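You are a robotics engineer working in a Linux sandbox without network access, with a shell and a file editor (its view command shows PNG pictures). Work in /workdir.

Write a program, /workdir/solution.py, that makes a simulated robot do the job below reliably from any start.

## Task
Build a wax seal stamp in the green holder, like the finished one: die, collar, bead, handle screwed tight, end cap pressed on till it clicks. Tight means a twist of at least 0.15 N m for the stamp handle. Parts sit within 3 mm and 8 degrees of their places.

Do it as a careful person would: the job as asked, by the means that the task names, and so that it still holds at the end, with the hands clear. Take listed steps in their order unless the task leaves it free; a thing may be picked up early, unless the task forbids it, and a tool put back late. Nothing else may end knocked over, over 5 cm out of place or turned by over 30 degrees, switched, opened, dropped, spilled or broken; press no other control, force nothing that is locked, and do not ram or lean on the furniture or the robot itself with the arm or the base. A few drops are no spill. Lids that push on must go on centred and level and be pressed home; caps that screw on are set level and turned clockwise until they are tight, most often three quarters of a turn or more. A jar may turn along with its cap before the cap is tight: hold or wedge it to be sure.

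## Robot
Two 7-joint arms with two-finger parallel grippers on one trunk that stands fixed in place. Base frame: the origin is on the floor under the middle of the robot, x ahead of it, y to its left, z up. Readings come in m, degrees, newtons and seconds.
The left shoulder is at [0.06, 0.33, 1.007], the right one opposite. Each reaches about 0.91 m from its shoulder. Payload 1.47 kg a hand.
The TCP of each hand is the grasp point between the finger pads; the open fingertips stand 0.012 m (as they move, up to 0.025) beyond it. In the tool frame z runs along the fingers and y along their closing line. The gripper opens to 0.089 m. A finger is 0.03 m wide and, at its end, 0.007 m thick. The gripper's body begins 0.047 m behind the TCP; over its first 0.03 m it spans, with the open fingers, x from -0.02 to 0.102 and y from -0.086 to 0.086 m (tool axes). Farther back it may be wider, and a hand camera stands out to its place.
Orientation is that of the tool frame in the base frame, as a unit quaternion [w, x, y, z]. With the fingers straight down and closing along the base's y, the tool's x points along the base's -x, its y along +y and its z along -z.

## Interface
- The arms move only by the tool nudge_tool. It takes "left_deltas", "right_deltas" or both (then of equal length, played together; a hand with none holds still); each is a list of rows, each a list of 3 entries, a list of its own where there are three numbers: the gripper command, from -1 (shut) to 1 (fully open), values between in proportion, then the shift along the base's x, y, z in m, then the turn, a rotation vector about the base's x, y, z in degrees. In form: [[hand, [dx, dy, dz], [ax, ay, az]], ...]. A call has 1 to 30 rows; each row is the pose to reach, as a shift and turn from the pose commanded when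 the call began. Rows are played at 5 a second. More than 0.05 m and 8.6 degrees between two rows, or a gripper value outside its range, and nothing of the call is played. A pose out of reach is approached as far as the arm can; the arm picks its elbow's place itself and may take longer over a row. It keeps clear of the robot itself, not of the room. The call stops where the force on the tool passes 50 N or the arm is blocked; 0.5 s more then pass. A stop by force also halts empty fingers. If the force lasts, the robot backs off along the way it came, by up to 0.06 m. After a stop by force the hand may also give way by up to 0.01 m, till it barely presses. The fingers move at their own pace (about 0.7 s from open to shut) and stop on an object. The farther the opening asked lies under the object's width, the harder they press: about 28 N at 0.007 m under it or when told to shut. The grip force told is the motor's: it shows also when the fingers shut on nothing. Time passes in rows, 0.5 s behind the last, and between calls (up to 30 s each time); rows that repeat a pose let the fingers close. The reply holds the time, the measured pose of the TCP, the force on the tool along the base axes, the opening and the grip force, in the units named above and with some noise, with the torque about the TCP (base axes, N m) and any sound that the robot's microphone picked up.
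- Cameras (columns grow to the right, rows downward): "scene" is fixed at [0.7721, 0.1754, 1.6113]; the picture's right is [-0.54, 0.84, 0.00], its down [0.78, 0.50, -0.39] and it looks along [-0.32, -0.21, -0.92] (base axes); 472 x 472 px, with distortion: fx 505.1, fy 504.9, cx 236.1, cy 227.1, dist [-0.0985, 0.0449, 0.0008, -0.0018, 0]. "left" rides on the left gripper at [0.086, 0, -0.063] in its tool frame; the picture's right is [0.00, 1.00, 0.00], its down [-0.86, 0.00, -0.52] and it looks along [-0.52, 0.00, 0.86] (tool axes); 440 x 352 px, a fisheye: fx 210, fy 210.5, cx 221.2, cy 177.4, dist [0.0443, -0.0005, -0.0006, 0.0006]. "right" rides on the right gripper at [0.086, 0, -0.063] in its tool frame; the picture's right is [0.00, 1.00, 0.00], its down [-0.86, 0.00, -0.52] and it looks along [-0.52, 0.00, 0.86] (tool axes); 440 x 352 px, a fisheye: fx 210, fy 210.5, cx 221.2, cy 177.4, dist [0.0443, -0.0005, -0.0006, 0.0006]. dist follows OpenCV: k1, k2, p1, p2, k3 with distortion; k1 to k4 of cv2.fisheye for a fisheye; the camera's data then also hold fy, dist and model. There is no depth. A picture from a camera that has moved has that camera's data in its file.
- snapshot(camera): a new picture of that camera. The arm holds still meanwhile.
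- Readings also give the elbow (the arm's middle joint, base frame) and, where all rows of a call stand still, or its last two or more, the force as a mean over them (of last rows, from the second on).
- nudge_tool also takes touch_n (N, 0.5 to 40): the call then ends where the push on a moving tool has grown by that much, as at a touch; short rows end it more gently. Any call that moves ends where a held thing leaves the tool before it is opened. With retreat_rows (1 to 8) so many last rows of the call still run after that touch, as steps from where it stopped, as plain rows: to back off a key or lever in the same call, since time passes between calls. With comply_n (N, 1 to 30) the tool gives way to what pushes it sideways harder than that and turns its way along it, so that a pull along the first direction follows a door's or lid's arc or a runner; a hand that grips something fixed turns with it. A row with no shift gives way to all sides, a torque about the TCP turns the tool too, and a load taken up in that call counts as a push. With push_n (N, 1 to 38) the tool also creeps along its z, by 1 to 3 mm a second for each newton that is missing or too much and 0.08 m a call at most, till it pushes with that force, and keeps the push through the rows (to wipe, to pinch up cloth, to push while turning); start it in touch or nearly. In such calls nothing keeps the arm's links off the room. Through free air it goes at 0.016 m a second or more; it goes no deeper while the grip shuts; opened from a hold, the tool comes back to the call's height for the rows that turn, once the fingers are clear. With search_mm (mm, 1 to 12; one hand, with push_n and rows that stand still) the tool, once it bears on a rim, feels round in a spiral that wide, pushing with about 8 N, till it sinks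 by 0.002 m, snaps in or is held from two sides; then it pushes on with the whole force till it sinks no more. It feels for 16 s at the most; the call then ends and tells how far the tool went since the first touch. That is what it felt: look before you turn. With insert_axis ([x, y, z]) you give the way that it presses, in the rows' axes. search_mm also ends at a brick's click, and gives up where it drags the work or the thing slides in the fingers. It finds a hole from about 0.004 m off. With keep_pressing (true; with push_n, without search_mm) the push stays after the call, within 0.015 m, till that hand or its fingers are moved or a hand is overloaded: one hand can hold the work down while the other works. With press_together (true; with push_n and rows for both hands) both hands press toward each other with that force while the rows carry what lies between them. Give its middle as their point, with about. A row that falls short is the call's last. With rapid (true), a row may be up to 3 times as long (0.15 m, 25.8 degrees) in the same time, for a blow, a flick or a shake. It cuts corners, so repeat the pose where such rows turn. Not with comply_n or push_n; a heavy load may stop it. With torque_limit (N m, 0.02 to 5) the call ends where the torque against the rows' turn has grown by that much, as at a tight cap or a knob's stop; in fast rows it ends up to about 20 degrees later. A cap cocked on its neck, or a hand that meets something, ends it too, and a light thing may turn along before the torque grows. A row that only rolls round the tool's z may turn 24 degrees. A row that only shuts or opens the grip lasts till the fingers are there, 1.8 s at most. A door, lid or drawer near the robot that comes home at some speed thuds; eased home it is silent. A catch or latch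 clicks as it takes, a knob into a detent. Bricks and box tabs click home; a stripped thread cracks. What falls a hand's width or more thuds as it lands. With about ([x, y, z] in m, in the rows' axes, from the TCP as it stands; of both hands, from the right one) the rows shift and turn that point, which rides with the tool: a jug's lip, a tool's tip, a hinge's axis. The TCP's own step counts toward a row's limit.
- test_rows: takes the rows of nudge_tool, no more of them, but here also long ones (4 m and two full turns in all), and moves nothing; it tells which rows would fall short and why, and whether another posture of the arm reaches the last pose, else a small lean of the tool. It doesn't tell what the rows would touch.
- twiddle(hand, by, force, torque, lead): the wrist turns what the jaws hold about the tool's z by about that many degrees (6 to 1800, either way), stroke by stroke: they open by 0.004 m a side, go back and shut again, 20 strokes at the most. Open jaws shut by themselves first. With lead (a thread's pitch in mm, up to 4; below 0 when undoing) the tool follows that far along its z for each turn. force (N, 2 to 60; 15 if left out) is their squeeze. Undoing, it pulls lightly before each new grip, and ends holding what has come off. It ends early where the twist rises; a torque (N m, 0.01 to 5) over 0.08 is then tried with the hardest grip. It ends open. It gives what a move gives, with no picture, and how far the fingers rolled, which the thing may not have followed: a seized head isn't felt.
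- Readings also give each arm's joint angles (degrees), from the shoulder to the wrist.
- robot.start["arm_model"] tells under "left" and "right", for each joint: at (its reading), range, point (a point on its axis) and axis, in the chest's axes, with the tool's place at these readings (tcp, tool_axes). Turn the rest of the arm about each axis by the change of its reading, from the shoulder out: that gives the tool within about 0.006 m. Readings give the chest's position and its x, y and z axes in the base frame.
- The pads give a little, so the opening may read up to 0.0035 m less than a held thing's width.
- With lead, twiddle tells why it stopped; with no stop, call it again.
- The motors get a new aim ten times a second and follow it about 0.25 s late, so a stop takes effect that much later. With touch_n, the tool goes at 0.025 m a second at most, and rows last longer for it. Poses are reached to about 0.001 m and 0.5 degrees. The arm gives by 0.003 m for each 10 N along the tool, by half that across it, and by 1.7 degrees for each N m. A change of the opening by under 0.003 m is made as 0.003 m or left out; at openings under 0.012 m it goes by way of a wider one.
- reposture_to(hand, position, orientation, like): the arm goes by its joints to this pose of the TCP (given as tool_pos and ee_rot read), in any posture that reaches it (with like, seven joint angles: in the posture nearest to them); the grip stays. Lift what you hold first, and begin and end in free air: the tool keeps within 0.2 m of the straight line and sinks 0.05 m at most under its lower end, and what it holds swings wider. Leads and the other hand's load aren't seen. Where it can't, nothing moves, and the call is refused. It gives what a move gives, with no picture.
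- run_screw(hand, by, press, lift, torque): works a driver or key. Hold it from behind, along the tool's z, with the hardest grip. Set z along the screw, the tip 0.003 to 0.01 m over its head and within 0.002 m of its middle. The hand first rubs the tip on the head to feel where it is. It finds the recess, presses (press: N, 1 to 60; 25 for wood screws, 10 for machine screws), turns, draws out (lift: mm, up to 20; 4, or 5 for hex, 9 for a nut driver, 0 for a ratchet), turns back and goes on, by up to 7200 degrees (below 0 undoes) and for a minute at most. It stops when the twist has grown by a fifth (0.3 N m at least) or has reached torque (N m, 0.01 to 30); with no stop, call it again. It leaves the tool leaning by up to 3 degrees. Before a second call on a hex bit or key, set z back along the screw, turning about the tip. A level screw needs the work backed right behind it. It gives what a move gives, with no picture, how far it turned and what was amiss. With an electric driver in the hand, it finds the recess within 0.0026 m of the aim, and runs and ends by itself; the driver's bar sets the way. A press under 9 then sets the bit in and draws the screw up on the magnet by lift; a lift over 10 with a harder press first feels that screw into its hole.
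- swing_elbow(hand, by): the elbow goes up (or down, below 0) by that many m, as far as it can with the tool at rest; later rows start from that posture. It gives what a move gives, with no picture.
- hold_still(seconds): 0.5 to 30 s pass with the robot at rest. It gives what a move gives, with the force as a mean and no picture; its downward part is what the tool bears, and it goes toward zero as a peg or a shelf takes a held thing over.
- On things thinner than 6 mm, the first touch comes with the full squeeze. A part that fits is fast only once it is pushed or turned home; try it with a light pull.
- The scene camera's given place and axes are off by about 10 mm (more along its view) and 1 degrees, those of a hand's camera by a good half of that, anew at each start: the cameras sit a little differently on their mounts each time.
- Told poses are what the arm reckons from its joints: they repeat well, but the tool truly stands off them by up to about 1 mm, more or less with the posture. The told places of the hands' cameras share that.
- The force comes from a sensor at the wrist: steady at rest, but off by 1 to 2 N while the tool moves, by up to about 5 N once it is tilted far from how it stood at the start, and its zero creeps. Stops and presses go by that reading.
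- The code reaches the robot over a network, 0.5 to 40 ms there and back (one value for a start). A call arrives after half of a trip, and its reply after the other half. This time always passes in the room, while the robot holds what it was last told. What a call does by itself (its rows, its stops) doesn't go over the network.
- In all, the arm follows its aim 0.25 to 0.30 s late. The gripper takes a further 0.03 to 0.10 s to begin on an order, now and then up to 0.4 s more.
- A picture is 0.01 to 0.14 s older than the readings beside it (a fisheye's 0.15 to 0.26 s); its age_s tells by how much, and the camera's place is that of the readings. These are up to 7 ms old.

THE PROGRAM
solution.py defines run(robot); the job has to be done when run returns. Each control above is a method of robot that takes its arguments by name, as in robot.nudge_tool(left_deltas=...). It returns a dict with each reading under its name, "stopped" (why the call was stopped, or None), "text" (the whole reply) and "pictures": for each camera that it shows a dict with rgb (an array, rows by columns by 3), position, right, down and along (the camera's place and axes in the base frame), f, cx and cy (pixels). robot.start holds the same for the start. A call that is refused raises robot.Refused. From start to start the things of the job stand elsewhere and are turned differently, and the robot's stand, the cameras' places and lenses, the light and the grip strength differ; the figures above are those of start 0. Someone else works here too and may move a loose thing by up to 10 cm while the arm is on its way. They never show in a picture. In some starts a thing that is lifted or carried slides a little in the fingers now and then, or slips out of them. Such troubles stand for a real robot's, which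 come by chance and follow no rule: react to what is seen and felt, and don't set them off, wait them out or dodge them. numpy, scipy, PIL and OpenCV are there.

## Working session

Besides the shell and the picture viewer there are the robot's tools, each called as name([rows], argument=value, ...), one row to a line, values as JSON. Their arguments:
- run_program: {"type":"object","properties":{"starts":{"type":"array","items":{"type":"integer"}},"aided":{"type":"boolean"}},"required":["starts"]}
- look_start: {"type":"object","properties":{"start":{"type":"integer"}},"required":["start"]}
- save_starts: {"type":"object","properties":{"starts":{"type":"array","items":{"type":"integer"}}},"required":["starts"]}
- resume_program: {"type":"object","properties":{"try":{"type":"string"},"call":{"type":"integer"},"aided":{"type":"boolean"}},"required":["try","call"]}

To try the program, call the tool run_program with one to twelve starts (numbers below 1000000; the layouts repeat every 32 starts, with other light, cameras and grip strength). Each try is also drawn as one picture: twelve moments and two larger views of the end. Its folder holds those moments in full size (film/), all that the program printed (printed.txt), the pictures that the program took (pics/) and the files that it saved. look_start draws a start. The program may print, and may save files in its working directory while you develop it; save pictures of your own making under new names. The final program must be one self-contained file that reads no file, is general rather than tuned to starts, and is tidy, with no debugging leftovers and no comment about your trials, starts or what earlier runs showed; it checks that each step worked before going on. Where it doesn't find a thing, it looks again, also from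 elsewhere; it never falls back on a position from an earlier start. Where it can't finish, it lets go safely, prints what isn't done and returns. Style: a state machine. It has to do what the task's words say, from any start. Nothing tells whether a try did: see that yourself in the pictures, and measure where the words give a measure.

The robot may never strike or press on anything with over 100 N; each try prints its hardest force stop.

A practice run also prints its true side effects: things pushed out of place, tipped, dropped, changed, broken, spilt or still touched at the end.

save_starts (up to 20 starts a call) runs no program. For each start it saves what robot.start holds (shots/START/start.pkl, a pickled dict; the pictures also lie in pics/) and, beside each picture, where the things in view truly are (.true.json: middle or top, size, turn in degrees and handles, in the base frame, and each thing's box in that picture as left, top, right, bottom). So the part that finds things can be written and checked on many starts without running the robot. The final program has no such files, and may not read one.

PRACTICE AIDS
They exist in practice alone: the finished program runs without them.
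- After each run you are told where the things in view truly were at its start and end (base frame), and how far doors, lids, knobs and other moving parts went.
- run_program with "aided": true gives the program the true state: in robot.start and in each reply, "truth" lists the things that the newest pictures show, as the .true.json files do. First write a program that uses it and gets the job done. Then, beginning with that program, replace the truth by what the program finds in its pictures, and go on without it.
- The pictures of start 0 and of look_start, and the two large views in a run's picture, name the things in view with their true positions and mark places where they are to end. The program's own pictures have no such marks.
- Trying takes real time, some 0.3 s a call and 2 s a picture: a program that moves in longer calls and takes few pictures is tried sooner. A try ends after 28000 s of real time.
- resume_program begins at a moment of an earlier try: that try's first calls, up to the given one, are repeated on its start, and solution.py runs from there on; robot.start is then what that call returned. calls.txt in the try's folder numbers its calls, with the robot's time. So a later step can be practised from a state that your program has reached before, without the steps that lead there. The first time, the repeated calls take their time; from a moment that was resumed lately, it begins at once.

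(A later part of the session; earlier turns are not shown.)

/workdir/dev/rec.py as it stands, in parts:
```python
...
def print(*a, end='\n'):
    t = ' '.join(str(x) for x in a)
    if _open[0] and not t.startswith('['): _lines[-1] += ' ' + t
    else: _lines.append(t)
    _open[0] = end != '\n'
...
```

```bash
cd /workdir; cat src/f_job.py; cat dev/rec.py; cat dev/build.sh
```

```text
# ---------------------------------------------------------------- the job

# Survey views of the left arm, as the camera's place with heading and tilt; the right arm's are mirrored.
SURVEY = [(0.63, 0.20, 1.04, 0, 15), (0.66, 0.22, 1.03, 80, 15), (0.74, 0.12, 1.01, -10, 0),
          (0.63, 0.02, 1.04, -80, 15), (0.56, 0.08, 1.05, -20, 40)]
FOUND, SEATED = 0.35, 0.4
THREAD_TURN, SNUG, TIGHT = 1100, 0.07, (0.25, 0.19)
PATIENCE = 12


def freedom(shift, yaw=0.0, rise=0.0):
    return np.diag([shift, shift, rise, 0, 0, np.radians(yaw)])


class Job:
    """The state machine: each state is a method that does one step and returns the next state."""

    def __init__(self, robot):
        self.robot = robot
        readings = dict(robot.start)
        self.arms = [Arm(robot, readings, "left", 1), Arm(robot, readings, "right", -1)]
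        self.things, self.built, self.lost, self.decoys = {}, [], [], []
        self.table = self.plan = self.hold = self.taken = None
        self.handled, self.slid, self.turned, self.fastened = ORDER[0], 0.0, 0.0, False
        self.visits = Counter()

    def run(self):
        state = self.survey
        while state:
            self.visits[state, len(self.built)] += 1
            if max(self.visits.values()) > PATIENCE and state not in (self.put_back, self.carry, self.set_down):
                state = self.give_up
            try:
                state = state()
            except (Trouble, self.robot.Refused) as trouble:
                print("Trouble:", trouble)
                state = self.recover if state != self.give_up else None
        left = ORDER[len(self.built):]
        print("Not done: " + ", ".join(left) if left else "The stamp is built.")

    # ------------------------------------------------------------ helpers

    @property
    def due(self):
        """The name of the part that is built in next."""
        return ORDER[len(self.built)]

    @property
    def part(self):
        return self.things[self.handled]

    @property
    def builder(self):
        return self.nearest(self.things["holder"].middle)

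    @property
    def foot(self):
        """The height of the held part's foot above the table."""
        return (self.arm.pose @ self.hold)[2, 3] - TABLE

    def tries(self, state):
        return self.visits[state, len(self.built)]

    def nearest(self, place):
        return min(self.arms, key=lambda arm: np.linalg.norm(arm.shoulder - place) - 0.001 * (arm is self.arm))

    def others(self, name):
        return [t for t in self.things.values() if t.name != name and t.name not in self.lost]

    def use(self, arm):
        if arm is not self.arm:
            self.arm.go_home()
        self.arm = arm

    def view_pose(self, eye, heading, tilt):
        R = hand_rotation(heading, tilt)
        return self.arm.within_reach(pose(eye - R @ CAMERA, R), 0.01)

    def view_from(self, T):
        self.arm.opening = FULL_OPENING
        self.arm.follow(self.arm.route(T))
        return self.arm.look()

    def sweep(self, shift=0.0):
        views = []
        for arm in sorted(self.arms, key=lambda arm: arm is not self.arm):
            self.use(arm)
            views += [self.view_from(self.view_pose(np.array([x + shift, y * arm.side, z]), heading * arm.side, tilt))
                      for x, y, z, heading, tilt in SURVEY]
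        return views

    def circle(self, place, heights, offset, turns):
        """Views of a place from several sides, each from the lowest height that keeps the hand clear."""
        self.use(self.nearest(place))
        obstacles, views = obstacle_points(self.things.values()), []
        for heading in self.arm.outward(place) + np.array(turns):
            for height in heights:
                T = self.view_pose(place * [1, 1, 0] + euler(heading) @ [offset, 0, TABLE + height], heading, 10)
                if box_distance(obstacles, T, *gripper_boxes(FULL_OPENING)) > 0.025:
                    break
            views.append(self.view_from(T))
        return views

    def locate(self, name, views, region):
        """Takes the best match in a region of the table for the thing's pose, if it is good enough."""
        others = [t for t in self.others(name) if (name, t.name) != ("holder", "stamp")]
        for place in self.decoys:
            region = region & ~self.table.around(place, 0.015)
        score, thing = find(name, views, self.table, others, region)
        print("   find", name, round(score, 2), thing and (thing.middle.round(3), thing.pose[:3, 2].round(2)))
        if score > FOUND:
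            self.things[name] = thing
            self.restack()
        return score > FOUND

    def on_seat(self, views):
        """Whether the views show the next part on the stamp's axis; if so, it is no longer lost."""
        name, base = self.due, self.things.get("stamp", self.things["holder"]).pose
        height = SEAT[name] if self.fastened else REST[name]
        part = Thing(name, pose(base[:3, 3] * [1, 1, 0] + UP * (TABLE + height), base[:3, :3]))
        fit({part: freedom(0.7 * MM, 2)}, views, self.others(name), (3, 2))
        score = likeness(part, views, self.others(name))[0]
        print("   seat", name, round(score, 2))
        if score > SEATED:
            self.things[name] = part
            self.lost.remove(name)
        return score > SEATED

    def restack(self):
        """Makes the stamp of the parts built so far, in the middle of the holder."""
        if self.built:
            self.things["stamp"] = Thing("stamp", shifted(self.things["holder"].pose, UP * SEAT["die"]), self.built)

    def calibrate(self, views, arms, reaches):
        things = list(self.things.values())
        fit({t: ON_TABLE for t in things if t.name != "sample"}, views, things, reaches, [a.mount for a in arms])

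    def see_hold(self, view):
        """Measures how the part sits in the fingers: whether it has slid down, or else how far it is off sideways."""
        part = self.part
        part.pose = before = view.tool @ self.hold
        closing = view.tool[:3, 1]
        fit({part: np.c_[np.r_[closing * MM, 0, 0, 0], freedom(0, 3, 2 * MM)[:, 1:]]}, [view], (), (5, 4, 3, 2))
        self.slid = before[2, 3] - part.pose[2, 3]
        part.pose = shifted(part.pose, UP * self.slid)
        if self.slid < 1.5 * MM:
            part.pose, self.slid = before, 0.0
            fit({part: freedom(MM, 3)}, [view], (), (3, 2, 2))
        print("   hold", np.round((part.pose - before)[:2, 3] @ euler(hand_angles(view.tool)[0])[:2, :2] / MM, 2), "slid", round(self.slid / MM, 1), np.round(gap(part.pose, before)[1], 1),
              np.round(likeness(part, [view]), 2))
        self.hold = inverse(view.tool) @ part.pose
        part.pose = shifted(part.pose, -UP * self.slid)

    def see_work(self, views):
        """Measures where the holder and the stamp in it stand; tells whether they are there at all."""
        holder, things = self.things["holder"], self.others("")
        before = holder.pose
        fit({holder: freedom(0.01, 10)}, views, things, (9, 6, 4, 3, 2))
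        score = likeness(holder, views, things)[0]
        print("   holder", np.round((holder.pose - before)[:2, 3] / MM, 2), np.round(score, 2), end=" ")
        if not score > 0.6:
            holder.pose = before
            return False
        if self.built:
            self.restack()
            stamp, things = self.things["stamp"], self.others("")
            fit({stamp: freedom(MM, 2)}, views, things, (4, 3, 2, 2))
            print("stamp", np.round((stamp.pose - holder.pose)[:2, 3] / MM, 2), np.round(likeness(stamp, views, things), 2))
        return True

    def feasible(self, planner, plan):
        """Whether the arm can make all the moves of a plan, from where it is or else from its parking place."""
        self.use(plan.arm)
        arm, T = self.arm, plan.grasp.pose(self.part)
        onward = [T] + planner.carry_way(arm, plan.grasp, inverse(T) @ self.part.pose, T, self.above_place(plan))[::3]
        while not arm.can_follow(arm.route(shifted(T, UP * HOVER)) + onward + [self.above_place(plan), plan.place]):
            if arm.parked:
                return False
            arm.go_home()
            if not arm.parked:
                arm.reposture()
        return True

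    def above_place(self, plan):
        """Where a carry ends: over the table, or where the camera sees past the part onto the work."""
        if plan.aim != "mount":
            return shifted(plan.place, UP * 0.015)
        name = self.part.name
        back = euler(hand_angles(plan.place)[0])[:, 0] * -VIEW_BACK
        return shifted(plan.place, back + UP * (ENTRY[name] + VIEW_GAP - REST[name]))

    def seat_pose(self, height):
        """The tool pose that holds the part in line with the work, its foot at `height` above the table."""
        heading, holder = hand_angles(self.arm.commanded)[0], self.things["holder"]
        if self.part.name == "die":
            heading = square_heading(self.hold, holder, heading)
        axis = self.things.get("stamp", holder).pose[:3, 3] * [1, 1, 0]
        return placing_pose(self.hold, axis + UP * (TABLE + height), heading)

    def holding(self):
        return self.hold is not None and abs(self.arm.width - self.plan.grasp.width) < 3.5 * MM

    def can_put_back(self):
        return self.holding() and self.plan.place is not self.taken

    def let_go(self):
        """Opens the fingers and draws them back along their own length, then up."""
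        arm = self.arm
        self.hold = None
        arm.grip(max(arm.opening, arm.width + 0.014))
        T = arm.commanded
        back = shifted(T, -T[:3, 2] * 0.035 if abs(hand_angles(T)[1]) > 32 else UP * 0.02)
        arm.follow([back, arm.within_reach(shifted(back, UP * 0.025), 0.002)], step=0.01)

    def missing(self, name):
        if name not in self.lost:
            self.lost.append(name)
        return self.search if self.hold is None else self.put_back

    def dropped(self):
        print("The", self.part.name, "left the fingers.")
        self.part.pose = shifted(self.part.pose, (self.arm.pose[:3, 3] - self.part.middle) * [1, 1, 0])
        self.hold = None
        return self.missing(self.part.name)

    # ------------------------------------------------------------ states

    def survey(self):
        """Looks over the table with both hands, finds the things and corrects the cameras' mounts."""
        for arm in self.arms:
            arm.reposture()
        views = self.sweep(-0.02 * (self.tries(self.survey) - 1))
        self.table = Table(views)
        if not self.locate("holder", views, self.table.usable):
            self.arm.go_home()
            return self.survey
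        self.calibrate(views, self.arms, (14, 10, 6, 4))
        self.table = Table(views)
        for name in ("sample", "bead", "handle", "cap", "die", "collar"):
            if not self.locate(name, views, self.table.usable):
                self.lost.append(name)
            if name == "handle":
                self.calibrate(views, self.arms, (5, 3, 2))
        for arm in sorted(self.arms, key=lambda arm: arm is self.builder):
            self.calibrate([v for v in views if v.mount is arm.mount], [arm], (4, 3, 2, 2))
        return self.search if self.lost else self.choose

    def search(self):
        """Looks for a lost thing: from above where it was last, then over the whole table."""
        name = self.lost[0]
        if name in self.things:
            place = self.things[name].middle
            views = self.circle(place, [0.25], 0.06, (-50, 0, 50))
            if name == self.due and gap(pose(place), self.things["holder"].pose)[0] < 0.15:
                if self.see_work(views) and self.on_seat(views):
                    return self.record
            if self.locate(name, views, self.table.around(place, 0.15)):
                return self.inspect
        views = self.sweep(0.025 * (self.tries(self.search) % 3 - 1))
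        return self.inspect if self.locate(name, views, self.table.usable) else self.search

    def inspect(self):
        """Looks closely at a thing that was just found or put down, to see how it lies."""
        name = self.lost[0]
        place = self.things[name].middle
        views = self.circle(place, np.arange(0.16, 0.27, 0.02), 0.06, (-60, 0, 60))
        if self.locate(name, views, self.table.around(place, 0.06)):
            self.lost.remove(name)
            self.decoys.clear()
        else:
            self.decoys.append(place)
        return self.search if self.lost else self.choose

    def choose(self):
        """Picks the best plan for the next part; if there is none, for clearing away a part that is in its way."""
        place = self.things[self.due].middle
        distances = {t.name: np.linalg.norm(t.middle - place) for t in self.things.values() if t.name in ORDER}
        for self.handled in sorted((name for name in distances if distances[name] < 0.07), key=distances.get):
            planner = Planner(self, self.part)
            for plan in planner.plans():
                if self.feasible(planner, plan):
                    self.plan = plan
                    print(self.part.name, plan.arm.name, plan.aim, np.round(plan.grasp[:3]), round(plan.grasp.aside / MM), plan.grasp.flat, hand_angles(plan.place).round(), plan.place[:2, 3].round(2))
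                    return self.approach
        self.handled = self.due
        raise Trouble("no way to take the " + self.due)

    def approach(self):
        """Hovers over the part and looks whether it is still there."""
        arm, part, grasp = self.arm, self.part, self.plan.grasp
        arm.opening = grasp.opening
        arm.go(arm.route(shifted(grasp.pose(part), UP * HOVER)))
        view, before = arm.look(), part.pose
        fit({part: freedom(0.01, 20)}, [view], self.others(part.name), (7, 5, 3, 2, 2))
        score = likeness(part, [view], self.others(part.name))[0]
        print("   near", round(score, 2), np.round((part.pose - before)[:2, 3] / MM, 1))
        if not score > FOUND:
            part.pose = before
            return self.missing(part.name)
        if part.name == "cap" and reversed_cap(part, view):
            part.pose = part.pose @ pose(UP * part.height, euler(0, 180))
            return self.choose
        distance, angle = gap(part.pose, before)
        if distance > 5 * MM or (angle > 6 and (part.square or part.lying)):
            return self.choose
        if part.lying:
            turned = wrap(bearing(part.pose[:3, 2]) - bearing(before[:3, 2]))
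            self.plan = self.plan._replace(grasp=grasp._replace(heading=grasp.heading + turned))
        return self.grasp

    def grasp(self):
        """Takes the part, and checks by the opening that it is between the fingers."""
        arm, part, grasp = self.arm, self.part, self.plan.grasp
        T = grasp.pose(part)
        arm.go([shifted(T, UP * (HOVER - 5 * MM))])
        for force in (4, 6):
            arm.feel(T, force, step=4 * MM)
            if gap(arm.pose, T)[0] < 1.5 * MM:
                arm.grip(grasp.width - 0.009)
                hold = inverse(arm.pose) @ part.pose
                self.hold, self.taken = shifted(hold, -apply(hold, UP * grasp.height) * [0, 1, 0]), T
                break
        if not self.holding():
            self.let_go()
            return self.missing(part.name)
        return self.screw if part.name == "handle" and self.foot > SEAT["bead"] else self.carry

    def carry(self):
        """Takes the part to just above its place."""
        arm, plan = self.arm, self.plan
        way = Planner(self, self.part).carry_way(arm, plan.grasp, self.hold, arm.commanded, self.above_place(plan))
        reply = arm.follow(way[:-1:2] + way[-2:], step=0.036)
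        if not self.holding():
            return self.dropped()
        if reply["stopped"]:
            raise Trouble(reply["stopped"])
        return self.align if plan.aim == "mount" else self.set_down

    def set_down(self):
        """Puts the part on the table, where the next grasp can take it."""
        arm, part = self.arm, self.part
        arm.feel(shifted(self.plan.place, -UP * 0.006), 2)
        part.pose = arm.pose @ self.hold
        self.let_go()
        self.lost.insert(0, part.name)
        return self.inspect

    def put_back(self):
        """Returns the held part to where it was taken."""
        self.plan = self.plan._replace(place=self.taken, aim="lay")
        return self.carry

    def align(self):
        """Sees the held part and the work in one picture, so that the camera's errors cancel."""
        view = self.arm.look()
        self.see_hold(view)
        if not self.see_work([view]):
            return self.missing("holder")
        self.plan = self.plan._replace(place=self.seat_pose(REST[self.part.name]))
        distance, angle = gap(self.arm.pose, self.above_place(self.plan))
        if distance > 4 * MM or angle > 4:
            self.arm.go([self.above_place(self.plan)])
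            return self.align
        return self.insert

    def insert(self):
        """Lowers the part; where it lands on the rim, feels for the way in."""
        arm, name = self.arm, self.part.name
        entry, rest = self.seat_pose(ENTRY[name]), self.seat_pose(REST[name])
        arm.go([shifted(entry, UP * 0.01)])
        arm.sounds = ""
        arm.feel(shifted(rest, -UP * 4 * MM), 8, step=1.5 * MM)
        print("   first", np.round((arm.pose - entry)[:2, 3] / MM, 2), "entry", round((self.foot - ENTRY[name]) / MM, 1), "rest", round((self.foot - REST[name]) / MM, 1))
        if self.holding() and self.foot > 0.7 * REST[name] + 0.3 * ENTRY[name]:
            reply = arm.follow([arm.commanded], rest=2, push_n=8, search_mm=3, insert_axis=[0, 0, -1])
            print("   search", np.round((arm.pose - entry)[:2, 3] / MM, 2), "rest", round((self.foot - REST[name]) / MM, 1), reply[arm.name + "_force"], reply["stopped"])
        if not self.holding():
            return self.dropped()
        if self.foot - self.slid > (REST[name] + ENTRY[name]) / 2:
            arm.follow([shifted(arm.commanded, UP * 0.012), self.above_place(self.plan)], step=0.01)
            return self.align if self.tries(self.insert) % 2 else self.put_back
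        return {"handle": self.screw, "cap": self.press}.get(name, self.release)

    def screw(self):
        """Runs the handle down its thread till the twist rises."""
        self.hold = None
        for _ in range(4):
            degrees, snug = self.arm.twiddle(540, SNUG)
            self.turned += degrees
            if snug:
                return self.tighten
        return self.release

    def tighten(self):
        """Tightens the handle; less hard, yet still well over what is asked, if the fingers slip on it."""
        for degrees, torque in zip((36, 12), TIGHT):
            degrees, tight = self.arm.twiddle(degrees, torque)
            self.turned += degrees
            if tight:
                self.fastened = self.turned > THREAD_TURN
                return self.release if self.fastened else self.back_off
        return self.screw

    def back_off(self):
        """Undoes a handle that has bound before the end of its thread, and starts it anew."""
        self.arm.twiddle(-(self.turned + 180), 2 * TIGHT[0])
        self.turned = 0.0
        return self.screw

    def press(self):
        """Pushes the cap down, harder step by step, till it clicks."""
        arm = self.arm
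        for _ in range(4):
            if "snap" not in arm.sounds and arm.force[2] < 28:
                arm.feel(shifted(arm.commanded, -UP * 5 * MM), 10)
                print("   press", arm.sounds, round(arm.pose[2, 3], 4), arm.force)
        self.fastened = "snap" in arm.sounds
        arm.follow([shifted(arm.commanded, UP * (arm.pose - arm.commanded)[2, 3])], step=MM)
        return self.release

    def push_home(self):
        """Sets the shut fingertips on a cap that lies loose on the handle."""
        self.use(self.builder)
        arm, top = self.arm, self.part.middle + UP * (self.part.height / 2 + fingertip(0))
        T = pose(top, hand_rotation(arm.outward(top)))
        arm.opening = 0.0
        arm.go(arm.route(shifted(T, UP * 0.015)))
        arm.feel(shifted(T, -UP * 0.005), 4)
        arm.sounds = ""
        return self.press

    def release(self):
        """Lets go of the mounted part and looks whether it sits in its place."""
        part = self.part
        part.pose = shifted(self.things["holder"].pose, UP * REST[part.name])
        self.arm.opening = self.plan.grasp.opening
        self.let_go()
        views = [self.arm.look()]
        self.lost.append(part.name)
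        return self.record if self.see_work(views) and self.on_seat(views) else self.search

    def record(self):
        """Counts a part on its seat as built, once it is fastened."""
        name = self.handled = self.due
        if name in ("handle", "cap") and not self.fastened:
            return self.choose if name == "handle" else self.push_home
        self.built.append(self.things.pop(name).name)
        self.fastened = False
        self.restack()
        return self.park if self.built == ORDER else self.choose

    def recover(self):
        """After a move that failed: puts back what is held, parks the arm and looks again."""
        if self.can_put_back():
            return self.put_back
        self.park()
        if not self.things:
            return self.survey
        if self.built != ORDER:
            return self.missing(self.handled if self.handled not in self.built else self.due)

    def give_up(self):
        return self.put_back if self.can_put_back() else self.park()

    def park(self):
        """Lets go, after lowering what is still held, and takes the hand out of the way."""
        if self.holding():
            self.arm.feel(shifted(self.arm.commanded, -UP * (self.foot + 0.005)), 2, step=4 * MM)
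        self.let_go()
        self.arm.go_home()


def run(robot):
    Job(robot).run()

import pickle, traceback, copy, builtins, time as _time
NAMES={'die holder':'holder','square bee die':'die','stamp collar':'collar','porcelain bead':'bead','stamp handle':'handle','brass end cap':'cap','finished seal stamp':'sample'}
_lines = []
_open = [False]
def print(*a, end='\n'):
    t = ' '.join(str(x) for x in a)
    if _open[0] and not t.startswith('['): _lines[-1] += ' ' + t
    else: _lines.append(t)
    _open[0] = end != '\n'
class Recorder:
    def __init__(s, robot):
        s._r = robot; s.start = robot.start; s.Refused = robot.Refused
        s.log = [('start', {}, robot.start)]; s.truth = {}; s.clock = 0; s.job = None
        s.note(robot.start)
    def note(s, r):
        s.clock = r.get('clock', s.clock)
        for t in r.get('truth', []) or []:
            if t['name'] in NAMES: s.truth[NAMES[t['name']]] = t
    def __getattr__(s, name):
        f = getattr(s._r, name)
        def call(**kw):
            r = f(**kw); j = s.job
            r2 = dict(r)
            if name != 'snapshot': r2.pop('pictures', None)
            else: r2['job'] = dict(things={n: t.pose.copy() for n, t in j.things.items()}, hold=None if j.hold is None else j.hold.copy(), built=list(j.built), mounts={a.name: a.mount.copy() for a in j.arms}, state=j.state_name, handled=j.handled)
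            s.log.append((name, kw, r2)); s.note(r)
            if name == 'test_rows' and 'short' in r['text']: print('   test:', r['text'][:170])
            if r.get('heard'): print('   heard', r['heard'])
            if r.get('stopped') and 'as much as was asked' not in r['stopped'] and 'torque asked' not in r['stopped'] and 'it sank' not in r['stopped']: print('   stopped:', r['stopped'][:150])
            if name == 'snapshot' and j.state_name not in ('survey', 'search') and len(j.built) < 5:
                n = j.handled
                for t in r.get('truth', []) or []:
                    if NAMES.get(t['name']) == n and n in j.things and j.state_name != 'release':
                        T = j.arm.pose @ j.hold if j.hold is not None else j.things[n].pose
                        c = apply(T, UP * {'die': .0245, 'collar': .006, 'bead': .0065, 'handle': .029, 'cap': .006}[n])
                        print('   pic', len(s.log) - 1, 'true-believed', np.round((np.array(t['centre']) - c) * 1e3, 1), 'tilt', t['tilt'], 'yaw', t['yaw'])
            return r
        return call
def _traced(name, f):
    def state(self):
        self.state_name = name
        print('[%d %.0fs] %s' % (len(self.robot.log) - 1, self.robot.clock, name))
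        return f(self)
    state.__name__ = name
    return state
for _n in STATES: setattr(Job, _n, _traced(_n, getattr(Job, _n)))
def run(robot0):
    robot = Recorder(robot0); job = robot.job = Job(robot); job.state_name = ''
    try: job.run()
    except KeyboardInterrupt: print("ABORT")
    except Exception: print(traceback.format_exc())
    finally:
        pickle.dump(robot.log, open('log.pkl', 'wb')); open('trace.txt', 'w').write('\n'.join(_lines) + '\n')
        builtins.print(_lines[-1][-300:])
#!/bin/bash
cd /workdir
if [ "$1" = final ]; then cat src/[a-f]_*.py > solution.py; else
(cat src/[a-f]_*.py; python3 - <<'P'
import re
s=open('/workdir/src/f_job.py').read()
print('STATES =',re.findall(r'def (\w+)\(self\):',s[s.index('---- states'):]) and [n for n in re.findall(r'def (\w+)\(self\):',s[s.index('---- states'):]) if n not in ('x',)])
P
cat dev/rec.py) > solution.py; fi
python3 -c "import ast;ast.parse(open('/workdir/solution.py').read())"
```

```bash
cd /workdir; ls dev runs | head -150; cat dev/sm.py dev/al.py dev/lg.py; cat runs/021_start12/trace.txt | head -150
```

```text
dev:
a.txt
al.py
b.txt
ba.py
base.py
build.sh
c1.py
cal012.pkl
cal012s.pkl
cam.py
e1.py
e10.py
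e2.py
e3.py
e4.py
e5.py
e6.py
e7.py
e8.py
e9.py
env.py
fell.pkl
fell.py
g.py
h.py
h2.py
h3.py
lg.py
list.py
m0.png
m1.png
m2.png
m3.png
mont.py
mount0.pkl
mount0b.pkl
p1.txt
p2.txt
pl.py
pl2.py
prof.py
prof2.py
rec.py
sab.py
seat.py
show.py
sm.py
t1.py
t10.py
t11.py
t2.py
t3.py
t4.py
t5.py
t6.py
t7.py
t8.py
t9.py
v.png
vis0.py
z.py

runs:
003_start0
004_start0
005_start0
006_start0
007_start0
008_start0
009_start0
010_start0
011_start0
012_start1
012_start10
012_start13
012_start2
012_start22
012_start3
012_start4
012_start7
013_start0
014_start0
015_start1
015_start2
015_start3
015_start4
016_start13
016_start5
016_start6
016_start9
017_start0
017_start1
018_start1
018_start10
018_start13
018_start18
018_start21
018_start30
018_start5
018_start7
019_start21
020_start21
021_start12
021_start13
021_start16
021_start17
021_start20
021_start25
021_start30
021_start7
import sys,glob,re
for f in sorted(glob.glob('/workdir/runs/%s_start*/trace.txt'%sys.argv[1]),key=lambda f:int(re.search(r'start(\d+)',f)[1])):
    L=open(f).read().split('\n'); st=[l.split()[-1] for l in L if l.startswith('[')]
    ab=dict(survey='S',choose='c',approach='a',grasp='g',carry='y',align='l',insert='i',release='r',record='| ',set_down='d',inspect='n',screw='w',tighten='t',press='p',park='.')
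    print(f.split('/')[-2],''.join(ab.get(s,'<%s>'%s) for s in st),L[-2][:60])
    for l in L:
        m=re.search(r'(find \w+|near|seat \w+) (\S+)',l)
        low=m and not float(m[2])>=0.5
        if low or re.search(r'Trouble|stopped|left the|heard thud|bear |Error|search \[.*None|rough 0.0[0-4]',l): print('     ',l[:110])
from env import *
def state(run,i):
    log=pickle.load(open(f'/workdir/runs/{run}/log.pkl','rb'))
    x=[s for s in shots(run) if s['i']==i][0]; J=log[i][2]['job']; v=mkview(x,J['mounts'])
    T={n:Thing(n,p,J['built'] if n=='stamp' else ORDER) for n,p in J['things'].items()}
    if J['hold'] is not None: T[ORDER[len(J['built'])]].pose=v.tool@J['hold']
    return v,T,J,x
if __name__=='__main__':
    ims=[];L=[]
    for a in sys.argv[1:]:
        run,i=a.split(':'); v,T,J,x=state(run,int(i))
        c=T['holder'].pose[:3,3]+UP*0.05
        th=[T[n] for n in ['holder','stamp']+ORDER[len(J['built']):][:1] if n in T]
        ims.append(draw(v,[th[0]],list(T.values()),centre=c,half=50,scale=4)); L.append(a)
    sheet(ims,4,labels=L)
import pickle,numpy as np,cv2,sys
NAMES={'die holder':'holder','square bee die':'die','stamp collar':'collar','porcelain bead':'bead','stamp handle':'handle','brass end cap':'cap','finished seal stamp':'sample'}
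def shots(run):
    log=pickle.load(open(f'/workdir/runs/{run}/log.pkl','rb')); out=[]; last=log[0][2]; T={}
    for i,(n,kw,r) in enumerate(log):
        for t in r.get('truth',[]) or []: T[NAMES.get(t['name'],t['name'])]=t
        if 'left_tool_pos' in r: last=r
        if n=='snapshot': out.append(dict(i=i,hand=kw['camera'],pic=r['pictures'][kw['camera']],last=last,truth=dict(T),seen={NAMES.get(t['name']) for t in r.get('truth',[]) or []}))
    return out
def sheet(ims,cols,path='/workdir/dev/v.png',scale=1,labels=None):
    o=[]
    for i,im in enumerate(ims):
        im=np.ascontiguousarray(np.clip(im,0,255).astype(np.uint8)[...,::-1]) if im.ndim==3 else cv2.cvtColor(np.clip(im,0,255).astype(np.uint8),cv2.COLOR_GRAY2BGR)
        if scale!=1: im=cv2.resize(im,None,fx=scale,fy=scale,interpolation=cv2.INTER_AREA if scale<1 else cv2.INTER_CUBIC)
        cv2.putText(im,str(labels[i] if labels else i),(3,14),0,0.5,(0,0,255),1); o.append(im)
    H=max(i.shape[0] for i in o);W=max(i.shape[1] for i in o)
    o=[cv2.copyMakeBorder(i,0,H-i.shape[0],0,W-i.shape[1],0) for i in o]
    while len(o)%cols: o.append(o[0]*0)
    cv2.imwrite(path,np.vstack([np.hstack(o[i:i+cols]) for i in range(0,len(o),cols)]))
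if __name__=='__main__':
    S=shots(sys.argv[1]); idx=eval(sys.argv[2]) if len(sys.argv)>2 else range(len(S))
    sheet([S[i]['pic']['rgb'] for i in idx],int(sys.argv[3]) if len(sys.argv)>3 else 4,scale=float(sys.argv[4]) if len(sys.argv)>4 else 1,labels=['%d:%d'%(i,S[i]['i']) for i in idx])
[0 0s] survey
   find holder 0.87 (array([ 0.623, -0.096,  0.773]), array([0., 0., 1.]))
   find sample 0.44 (array([ 0.639, -0.216,  0.81 ]), array([0., 0., 1.]))
   find bead 0.72 (array([0.589, 0.215, 0.767]), array([0., 0., 1.]))
   find handle 0.79 (array([0.571, 0.123, 0.774]), array([-0.06, -0.99,  0.14]))
   find cap 0.73 (array([ 0.594, -0.002,  0.765]), array([0., 0., 1.]))
   find die 0.58 (array([0.729, 0.049, 0.784]), array([0., 0., 1.]))
   find collar 0.68 (array([0.863, 0.374, 0.77 ]), array([-0.85,  0.52,  0.  ]))
[23 56s] choose
die left mount [-38.   8.   0.] 0 False [-34.   8.   0.] [ 0.62 -0.1 ]
[25 89s] approach
   pic 27 true-believed [ 0.6 -0.9 -0.5] tilt 0 yaw -131.0
   near 0.91 [-0.1 -2.5]
[27 96s] grasp
[30 101s] carry
[31 105s] align
   pic 32 true-believed [-0.5  0.4  0.3] tilt 0 yaw -128.0
   hold [-0.24 -0.41] slid 0.0 0.8 [0.04]
   holder [ 0.27 -0.96] 1.0
[32 105s] insert
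   first [ 0.98 -0.49] entry -5.0 rest -0.2
[34 110s] release
   holder [-0.23 -0.09] 1.0    seat die 0.87
[37 114s] record
[37 114s] choose
collar left stand [328.  35.   0.] -11 False [ 65. -30.   0.] [0.64 0.08]
[38 114s] approach
   pic 40 true-believed [-203.1 -315.2   -4.5] tilt 0 yaw 29.0
   near 0.44 [4.6 2. ]
[40 122s] choose
collar left stand [355.  30.   0.] -11 False [ 65. -30.   0.] [0.64 0.08]
[41 122s] approach
   pic 43 true-believed [-206.8 -314.5   -4.5] tilt 0 yaw 29.0
   near 0.35 [-1.7 -0.9]
[43 127s] grasp
[48 134s] search
   find collar 0.08 (array([0.854, 0.49 , 0.766]), array([0., 0., 1.]))
   find collar 0.65 (array([0.858, 0.371, 0.77 ]), array([-0.85,  0.53,  0.  ]))
[75 196s] inspect
   pic 78 true-believed [-200.1 -306.9   -4.5] tilt 0 yaw 29.0
   pic 80 true-believed [-200.1 -306.9   -4.5] tilt 0 yaw 29.0
   pic 82 true-believed [-200.1 -306.9   -4.5] tilt 0 yaw 29.0
   find collar 0.0 None
[82 218s] search
   find collar 0.06 (array([0.854, 0.495, 0.77 ]), array([-0.96,  0.29,  0.  ]))
   find collar 0.66 (array([0.659, 0.063, 0.766]), array([0., 0., 1.]))
[109 282s] inspect
   pic 112 true-believed [-0.8  0.7  0. ] tilt 0 yaw 29.0
   pic 114 true-believed [-0.8  0.7  0. ] tilt 0 yaw 29.0
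   pic 116 true-believed [-0.8  0.7  0. ] tilt 0 yaw 29.0
   find collar 0.79 (array([0.658, 0.063, 0.766]), array([0., 0., 1.]))
[116 306s] choose
collar left mount [-24.   0.   0.] 0 False [-37.  -0.   0.] [ 0.62 -0.1 ]
[117 306s] approach
   pic 119 true-believed [-0.3  1.4  0. ] tilt 0 yaw 29.0
   near 0.9 [-0.6 -0.1]
[119 313s] grasp
[124 321s] search
   find collar 0.75 (array([0.658, 0.062, 0.766]), array([0., 0., 1.]))
[130 332s] inspect
   pic 132 true-believed [-0.4  1.5  0. ] tilt 0 yaw 29.0
   pic 134 true-believed [-0.4  1.5  0. ] tilt 0 yaw 29.0
   pic 136 true-believed [-0.4  1.5  0. ] tilt 0 yaw 29.0
   find collar 0.79 (array([0.658, 0.063, 0.766]), array([0., 0., 1.]))
[136 350s] choose
collar left mount [-24.   0.   0.] 0 False [-37.  -0.   0.] [ 0.62 -0.1 ]
[137 350s] approach
   pic 139 true-believed [-0.3  1.4  0. ] tilt 0 yaw 29.0
   near 0.89 [-0.4 -0.2]
[139 357s] grasp
[142 362s] carry
[143 367s] align
   pic 144 true-believed [-0.2  0.3  0.1] tilt 0 yaw 16.0
   hold [ 0.08 -0.76] slid 0.0 0.0 [0.78]
   holder [ 1.03 -0.48] 1.0 stamp [ 0.14 -0.26] [0.86]
[144 367s] insert
   first [0.9 0.1] entry -35.8 rest 0.6
[147 376s] release
   holder [-0.46 -0.43] 1.0 stamp [ 0.63 -0.14] [0.72]
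   seat collar 0.54
[150 380s] record
[150 380s] choose
bead left mount [-12.   8.   0.] -3 False [-37.   8.   0.] [ 0.63 -0.1 ]
[151 380s] approach
   pic 153 true-believed [ 1.9 -3.1 -0.5] tilt 0 yaw 89.0
   near 0.93 [ 1.7 -4.3]
[153 386s] grasp
[156 392s] carry
[157 397s] align
   pic 158 true-believed [-0.4  0.8  0.4] tilt 0 yaw 64.0
   hold [ 0.16 -0.75] slid 0.0 0.0 [0.88]
   holder [-0.24  1.13] 1.0 stamp [ 1.28 -1.14] [0.76]
[158 397s] insert
   first [ 0.56 -0.42] entry -24.1 rest 0.1
[160 405s] release
   holder [ 0.19 -0.06] 1.0 stamp [ 1.31 -1.64] [0.46]
   seat bead 0.79
[163 409s] record
[163 409s] choose
handle left stand [-93. -30.   0.] 0 False [-25.  52.   0.] [0.57 0.09]
[164 409s] approach
   pic 166 true-believed [ 2.1 -2.7  0.7] tilt 82 yaw 87.0
   near 0.58 [ 2.  -2.2]
[166 416s] grasp
[169 421s] carry
[170 428s] set_down
[173 437s] inspect
   pic 175 true-believed [-1.8  1.1  2. ] tilt 0 yaw 150.0
   pic 177 true-believed [-1.8  1.1  2. ] tilt 0 yaw 150.0
   pic 179 true-believed [-1.8  1.1  2. ] tilt 0 yaw 150.0
   find handle 0.75 (array([0.579, 0.084, 0.789]), array([0., 0., 1.]))
[179 452s] choose
handle right mount [39.  0.  0.] 0 False [22. -0.  0.] [ 0.63 -0.1 ]
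[181 459s] approach
   pic 183 true-believed [-47.7 -52.1 -14. ] tilt 81 yaw 139.0
   near 0.02 [1.8 0.1]
[183 466s] search
   find handle 0.9 (array([0.532, 0.032, 0.774]), array([-0.7 , -0.7 ,  0.14]))
[190 484s] inspect
   pic 192 true-believed [-0.7  0.4  0.7] tilt 81 yaw 139.0
   pic 194 true-believed [-0.7  0.4  0.7] tilt 81 yaw 139.0
   pic 196 true-believed [-0.7  0.4  0.7] tilt 81 yaw 139.0
   find handle 0.87 (array([0.532, 0.031, 0.774]), array([-0.7 , -0.7 ,  0.14]))
[196 503s] choose
handle right stand [45. 40.  0.] 0 False [130. -42.   0.] [0.55 0.09]
[198 511s] approach
   pic 200 true-believed [-0.7  0.6  0.7] tilt 81 yaw 139.0
   near 0.77 [-1.7  0.7]
[200 517s] grasp
[203 522s] carry
[205 530s] set_down
[208 538s] inspect
   pic 211 true-believed [ 0.2 -0.3 -1.8] tilt 0 yaw -116.0
   pic 213 true-believed [ 0.2 -0.3 -1.8] tilt 0 yaw -116.0
   pic 215 true-believed [ 0.2 -0.3 -1.8] tilt 0 yaw -116.0
   find handle 0.69 (array([0.563, 0.083, 0.789]), array([0., 0., 1.]))
[215 560s] choose
handle right mount [39.  0.  0.] 0 False [22. -0.  0.] [ 0.63 -0.1 ]
[217 567s] approach
   pic 219 true-believed [-0.7  1.4  0. ] tilt 0 yaw -116.0
   near 0.89 [-1.5  1. ]
[219 573s] grasp
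[222 578s] carry
[223 583s] align
   pic 224 true-believed [2.2 0.3 0.4] tilt 0 yaw -133.0
   hold [ 0.45 -0.73] slid 0.0 0.0 [0.58]
   holder [-0.03  0.53] 1.0 stamp [ 1.05 -0.27] [0.44]
[224 583s] insert
   first [-0.17  0.01] entry -5.7 rest 0.3
[226 588s] screw
```

```bash
cd /workdir/dev; cat env.py; cat > cl.py <<'E'
import pickle,sys,numpy as np
log=pickle.load(open(f'/workdir/runs/{sys.argv[1]}/log.pkl','rb'))
for i in range(int(sys.argv[2]),int(sys.argv[3])+1):
    n,kw,r=log[i]
    h='left' if 'left_deltas' in kw or kw.get('hand')=='left' or kw.get('camera')=='left' else 'right'
    rows=kw.get(h+'_deltas')
    s=f"{i} {n} {h} "+(f"rows {len(rows)} last {np.round(rows[-1][0],2)} {np.round(np.array(rows[-1][1])*1e3,1)} {np.round(rows[-1][2],1)} " if rows else '')+str({k:v for k,v in kw.items() if 'deltas' not in k and k not in('hand','camera')})
    if h+'_tool_pos' in r: s+=f" -> t{r['clock']:.1f} pos {r[h+'_tool_pos']} F {r[h+'_force']} w {r[h+'_grip_width']} {r.get('stopped') or ''} {r.get('heard') or ''}"
    print(s[:330])
E
python3 cl.py 021_start12 117 125; python3 cl.py 021_start12 166 183
```

```text
import sys,glob,time,warnings; sys.path.insert(0,'/workdir/dev')
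for f in sorted(glob.glob('/workdir/src/[a-e]_*.py')): exec(compile(open(f).read(),f,'exec'))
from lg import *
np.set_printoptions(precision=2,suppress=True,linewidth=200)
def toolpose(last,h):
    q=last[h+'_ee_rot']; return pose(last[h+'_tool_pos'],Rotation.from_quat(q[1:]+q[:1]).as_matrix())
def mkview(x,M):
    T=toolpose(x['last'],x['hand']); T[:3,3]=x['pic']['position']-T[:3,:3]@CAMERA
    return View(x['pic'],M[x['hand']],T,x['last'][x['hand']+'_grip_width'])
def from_truth(n,t,flip=False):
    th=Thing(n); c=np.array(t['centre'])
    if n=='handle' and t['tilt']>45:
        R=euler(t['yaw']+180*flip,82); th.pose=pose(c-R@UP*0.029,R)
    else: th.pose=pose([c[0],c[1],t['foot_top_z'][0]],euler(t['yaw']))
    return th
def draw(view,things,others=(),centre=None,half=45,scale=4,reach=2):
    uv0=view.project(things[0].middle if centre is None else centre); u,v=np.clip(uv0,0,[439,351]).astype(int)
    im=cv2.copyMakeBorder(view.rgb.astype(np.uint8),half,half,half,half,0)[v:v+2*half,u:u+2*half]
    im=cv2.resize(im,None,fx=scale,fy=scale,interpolation=cv2.INTER_CUBIC)
    for t in things:
        L=Outline(t,view,others)
        for p,o in zip(L.uv,L.outer):
            q=(p-[u-half,v-half]+0.5)*scale-0.5
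            cv2.circle(im,(int(q[0]*16),int(q[1]*16)),16,(255,0,255) if o else (0,255,0),-1,cv2.LINE_AA,4)
    return im
117 test_rows left rows 15 last 1.0 [ -23.3 -155.8  -22.7] [  0.1  10.7 -73.1] {}
118 nudge_tool left rows 22 last -0.18 [ 10.3   7.3 -22.3] [ -1.1  10.4 -59.9] {} -> t312.8 pos [0.6564, 0.0631, 0.8203] F [0.1, 0.0, 0.1] w 0.0368  
119 snapshot left {}
120 nudge_tool left rows 4 last -0.18 [-0.5  0.  -4.4] [0. 0. 0.] {} -> t314.1 pos [0.6562, 0.0635, 0.8152] F [0.2, 0.5, 0.2] w 0.0368  
121 nudge_tool left rows 9 last -0.18 [  0.   0. -30.] [0. 0. 0.] {'touch_n': 4} -> t316.5 pos [0.6556, 0.0636, 0.7857] F [0.4, 0.0, 0.2] w 0.0368  
122 nudge_tool left rows 2 last -0.18 [0. 0. 0.] [0. 0. 0.] {'touch_n': 6} -> t317.4 pos [0.6557, 0.0636, 0.7858] F [0.3, 0.2, 0.0] w 0.0368  
123 nudge_tool left rows 3 last 0.14 [0. 0. 0.] [0. 0. 0.] {} -> t318.8 pos [0.6557, 0.0636, 0.7859] F [0.3, -0.1, -0.1] w 0.0509  
124 nudge_tool left rows 9 last 0.14 [ 0.  0. 45.] [0. 0. 0.] {} -> t321.2 pos [0.6555, 0.0635, 0.8306] F [0.2, 0.3, -0.1] w 0.0509  
125 nudge_tool left rows 18 last 1.0 [ -3.8  13.2 101.7] [ -7.8  -6.8 -49.9] {} -> t325.3 pos [0.6524, 0.0766, 0.9323] F [-0.3, 0.1, 0.2] w 0.089  
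166 snapshot left {}
167 nudge_tool left rows 4 last 0.07 [ 1.8 -1.8 -4.6] [-0.  -0.  -0.1] {} -> t417.0 pos [0.5678, 0.102, 0.8215] F [-0.1, 0.3, -0.1] w 0.0477  
168 nudge_tool left rows 9 last 0.07 [  0.   0. -30.] [0. 0. 0.] {'touch_n': 4} -> t419.4 pos [0.5674, 0.1021, 0.7913] F [0.2, 0.2, -0.1] w 0.0477  
169 nudge_tool left rows 3 last -0.49 [0. 0. 0.] [0. 0. 0.] {} -> t421.3 pos [0.5674, 0.1021, 0.7912] F [-0.1, 0.1, -0.1] w 0.0317  
170 nudge_tool left rows 30 last -0.49 [ -0.4 -11.2  38.8] [-74.1 -44.1  55.4] {} -> t428.0 pos [0.5673, 0.0913, 0.8301] F [-0.5, 0.3, 0.0] w 0.0317  
171 nudge_tool left rows 23 last -0.49 [  0.   0. -21.] [0. 0. 0.] {'touch_n': 2} -> t432.6 pos [0.5673, 0.0911, 0.813] F [-0.1, 0.2, 0.5] w 0.0317 stopped in row 20 (left hand): the force on the tool changed by as much as was asked; the commanded pose now lies on the row's line, as far along as the tool got 
172 nudge_tool left rows 3 last 0.03 [0. 0. 0.] [0. 0. 0.] {} -> t433.9 pos [0.5673, 0.0911, 0.813] F [-0.3, 0.2, 0.0] w 0.0451  
173 nudge_tool left rows 11 last 0.03 [-24.9  11.8  46.5] [0. 0. 0.] {} -> t436.7 pos [0.5425, 0.103, 0.8587] F [0.0, 0.2, -0.1] w 0.0451  
174 nudge_tool left rows 24 last 1.0 [ 35.5  -3.8 -16.5] [ 36.1  25.  -57.2] {} -> t442.0 pos [0.578, 0.099, 0.8431] F [0.1, 0.0, -0.1] w 0.089  
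175 snapshot left {}
176 nudge_tool left rows 22 last 1.0 [-11.1  -8.2  -0.3] [ 0. -0. 60.] {} -> t447.0 pos [0.5669, 0.0906, 0.8424] F [0.0, 0.2, 0.0] w 0.089  
177 snapshot left {}
178 nudge_tool left rows 22 last 1.0 [  0.9 -13.7  -0.2] [-0. -0. 60.] {} -> t452.0 pos [0.5677, 0.0768, 0.8428] F [0.0, 0.1, -0.2] w 0.089  
179 snapshot left {}
180 nudge_tool left rows 25 last 1.0 [-168.4  344.   187.1] [ -3.    9.7 -34.6] {} -> t459.0 pos [0.3991, 0.4211, 1.0293] F [-0.1, 0.0, 0.0] w 0.089  
181 test_rows right rows 14 last 1.0 [ 225.2  319.6 -152.2] [ 0.   0.  22.1] {}
182 nudge_tool right rows 28 last 0.07 [ 178.7  504.1 -182.2] [ 0.   0.  38.6] {} -> t465.8 pos [0.5791, 0.0834, 0.8475] F [0.0, 0.1, -0.3] w 0.0474  
183 snapshot right {}
```

```bash
cd /workdir/dev; python3 - <<'E'
import pickle,numpy as np
log=pickle.load(open('/workdir/runs/021_start12/log.pkl','rb'))
for i in (180,182):
    n,kw,r=log[i]
    rows=kw.get('left_deltas') or kw.get('right_deltas')
    for w in rows: print(i,round(w[0],2),np.round(np.array(w[1])*1e3),np.round(w[2]))
    print(r['text'][:600])
for i in range(173,184):
    for t in log[i][2].get('truth',[]) or []:
        if 'handle' in t['name']: print(i,t)
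E
cat ../runs/021_start12/printed.txt | tail -20; ls ../runs/021_start12
```

```text
180 1.0 [ 0.  0. 23.] [-0.  0.  0.]
180 1.0 [ 0.  0. 46.] [-0.  0. -0.]
180 1.0 [ 0.  0. 69.] [-0.  0.  0.]
180 1.0 [ 0.  0. 92.] [-0.  0.  0.]
180 1.0 [ 0.  0. 92.] [-0.  0.  0.]
180 1.0 [-12.  25.  92.] [-0.  1. -2.]
180 1.0 [-24.  49.  93.] [-1.  1. -5.]
180 1.0 [-36.  74.  93.] [-1.  2. -7.]
180 1.0 [-48.  98.  93.] [ -1.   3. -10.]
180 1.0 [-60. 123.  93.] [ -2.   3. -12.]
180 1.0 [-72. 147.  93.] [ -2.   4. -15.]
180 1.0 [-84. 172.  94.] [ -2.   5. -17.]
180 1.0 [-95. 194. 105.] [ -2.   5. -19.]
180 1.0 [-105.  215.  117.] [ -2.   6. -22.]
180 1.0 [-116.  237.  129.] [ -3.   6. -24.]
180 1.0 [-126.  258.  140.] [ -3.   7. -26.]
180 1.0 [-137.  280.  152.] [ -3.   8. -28.]
180 1.0 [-147.  301.  164.] [ -3.   8. -30.]
180 1.0 [-158.  323.  175.] [ -3.   9. -32.]
180 1.0 [-168.  344.  187.] [ -3.  10. -35.]
180 1.0 [-168.  344.  187.] [ -3.  10. -35.]
180 1.0 [-168.  344.  187.] [ -3.  10. -35.]
180 1.0 [-168.  344.  187.] [ -3.  10. -35.]
180 1.0 [-168.  344.  187.] [ -3.  10. -35.]
180 1.0 [-168.  344.  187.] [ -3.  10. -35.]
clock: 459.0
left_tool_pos: [0.3991, 0.4211, 1.0293]
left_ee_rot: [0.001, 1.0, -0.001, 0.004]
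left_force: [-0.1, 0.0, 0.0]
left_mean force: [-0.14, 0.14, 0.12]
left_wrist_torque: [0.0, -0.02, -0.02]
left_grip_width: 0.089
left_grasp_force: 0.0
left_joint angles: [-20.4, -25.3, 4.3, 131.0, 2.2, 73.8, -17.2]
left_elbow: [-0.012, 0.299, 1.294]
right_tool_pos: [0.4004, -0.4206, 1.0295]
right_ee_rot: [0.002, 1.0, 0.003, -0.001]
right_force: [-0.3, 0.1, -0.4]
right_mean force: [-0.33, -0.13, -0.38]
right_wrist_torque: [-0.01, -0.03, -0.01]
right_grip_width: 0.089
right_grasp_force: 0.1
right_joint a
182 0.07 [0. 0. 0.] [ 0.  0. -0.]
182 0.07 [0. 0. 0.] [ 0.  0. -0.]
182 0.07 [ 9. 25. -9.] [-0.  0.  2.]
182 0.07 [ 18.  50. -18.] [-0.  0.  4.]
182 0.07 [ 27.  76. -27.] [-0.  0.  6.]
182 0.07 [ 36. 101. -36.] [-0.  0.  8.]
182 0.07 [ 45. 126. -46.] [-0.  0. 10.]
182 0.07 [ 54. 151. -55.] [-0.  0. 12.]
182 0.07 [ 63. 176. -64.] [-0.  0. 14.]
182 0.07 [ 71. 202. -73.] [-0.  0. 15.]
182 0.07 [ 80. 227. -82.] [-0.  0. 17.]
182 0.07 [ 89. 252. -91.] [-0.  0. 19.]
182 0.07 [ 99. 280. -92.] [-0.  0. 21.]
182 0.07 [109. 308. -92.] [-0.  0. 24.]
182 0.07 [119. 336. -92.] [-0.  0. 26.]
182 0.07 [129. 364. -93.] [-0.  0. 28.]
182 0.07 [139. 392. -93.] [-0.  0. 30.]
182 0.07 [149. 420. -94.] [-0.  0. 32.]
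182 0.07 [159. 448. -94.] [-0.  0. 34.]
182 0.07 [169. 476. -95.] [-0.  0. 36.]
182 0.07 [179. 504. -95.] [-0.  0. 39.]
182 0.07 [179. 504. -95.] [-0.  0. 39.]
182 0.07 [ 179.  504. -124.] [-0.  0. 39.]
182 0.07 [ 179.  504. -153.] [-0.  0. 39.]
182 0.07 [ 179.  504. -182.] [-0. -0. 39.]
182 0.07 [ 179.  504. -182.] [ 0.  0. 39.]
182 0.07 [ 179.  504. -182.] [ 0.  0. 39.]
182 0.07 [ 179.  504. -182.] [ 0.  0. 39.]
clock: 465.8
left_tool_pos: [0.3991, 0.4211, 1.0293]
left_ee_rot: [0.001, 1.0, -0.001, 0.004]
left_force: [0.1, -0.1, 0.2]
left_mean force: [0.08, -0.04, 0.0]
left_wrist_torque: [0.03, -0.01, -0.01]
left_grip_width: 0.089
left_grasp_force: 0.1
left_joint angles: [-20.4, -25.3, 4.3, 131.0, 2.2, 73.8, -17.2]
left_elbow: [-0.012, 0.299, 1.294]
right_tool_pos: [0.5791, 0.0834, 0.8475]
right_ee_rot: [0.002, 0.943, 0.333, 0.0]
right_force: [0.0, 0.1, -0.3]
right_mean force: [-0.1, 0.02, -0.61]
right_wrist_torque: [-0.02, 0.01, -0.01]
right_grip_width: 0.0474
right_grasp_force: 0.2
right_joint angles
173 {'name': 'stamp handle', 'centre': [0.578, 0.085, 0.789], 'size': [0.032, 0.032, 0.058], 'yaw': 150.0, 'tilt': 0, 'foot_top_z': [0.76, 0.818]}
174 {'name': 'stamp handle', 'centre': [0.578, 0.085, 0.789], 'size': [0.032, 0.032, 0.058], 'yaw': 150.0, 'tilt': 0, 'foot_top_z': [0.76, 0.818]}
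175 {'name': 'stamp handle', 'centre': [0.578, 0.085, 0.789], 'size': [0.032, 0.032, 0.058], 'yaw': 150.0, 'tilt': 0, 'foot_top_z': [0.76, 0.818]}
176 {'name': 'stamp handle', 'centre': [0.578, 0.085, 0.789], 'size': [0.032, 0.032, 0.058], 'yaw': 150.0, 'tilt': 0, 'foot_top_z': [0.76, 0.818]}
177 {'name': 'stamp handle', 'centre': [0.578, 0.085, 0.789], 'size': [0.032, 0.032, 0.058], 'yaw': 150.0, 'tilt': 0, 'foot_top_z': [0.76, 0.818]}
178 {'name': 'stamp handle', 'centre': [0.578, 0.085, 0.789], 'size': [0.032, 0.032, 0.058], 'yaw': 150.0, 'tilt': 0, 'foot_top_z': [0.76, 0.818]}
179 {'name': 'stamp handle', 'centre': [0.578, 0.085, 0.789], 'size': [0.032, 0.032, 0.058], 'yaw': 150.0, 'tilt': 0, 'foot_top_z': [0.76, 0.818]}
180 {'name': 'stamp handle', 'centre': [0.578, 0.085, 0.789], 'size': [0.032, 0.032, 0.058], 'yaw': 150.0, 'tilt': 0, 'foot_top_z': [0.76, 0.818]}
181 {'name': 'stamp handle', 'centre': [0.578, 0.085, 0.789], 'size': [0.032, 0.032, 0.058], 'yaw': 150.0, 'tilt': 0, 'foot_top_z': [0.76, 0.818]}
182 {'name': 'stamp handle', 'centre': [0.531, 0.032, 0.775], 'size': [0.032, 0.032, 0.058], 'yaw': 139.0, 'tilt': 81, 'foot_top_z': [0.749, 0.8]}
183 {'name': 'stamp handle', 'centre': [0.531, 0.032, 0.775], 'size': [0.032, 0.032, 0.058], 'yaw': 139.0, 'tilt': 81, 'foot_top_z': [0.749, 0.8]}
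The stamp is built.
calls.txt
film
film.png
log.pkl
pics
printed.txt
solution.py
trace.txt
```

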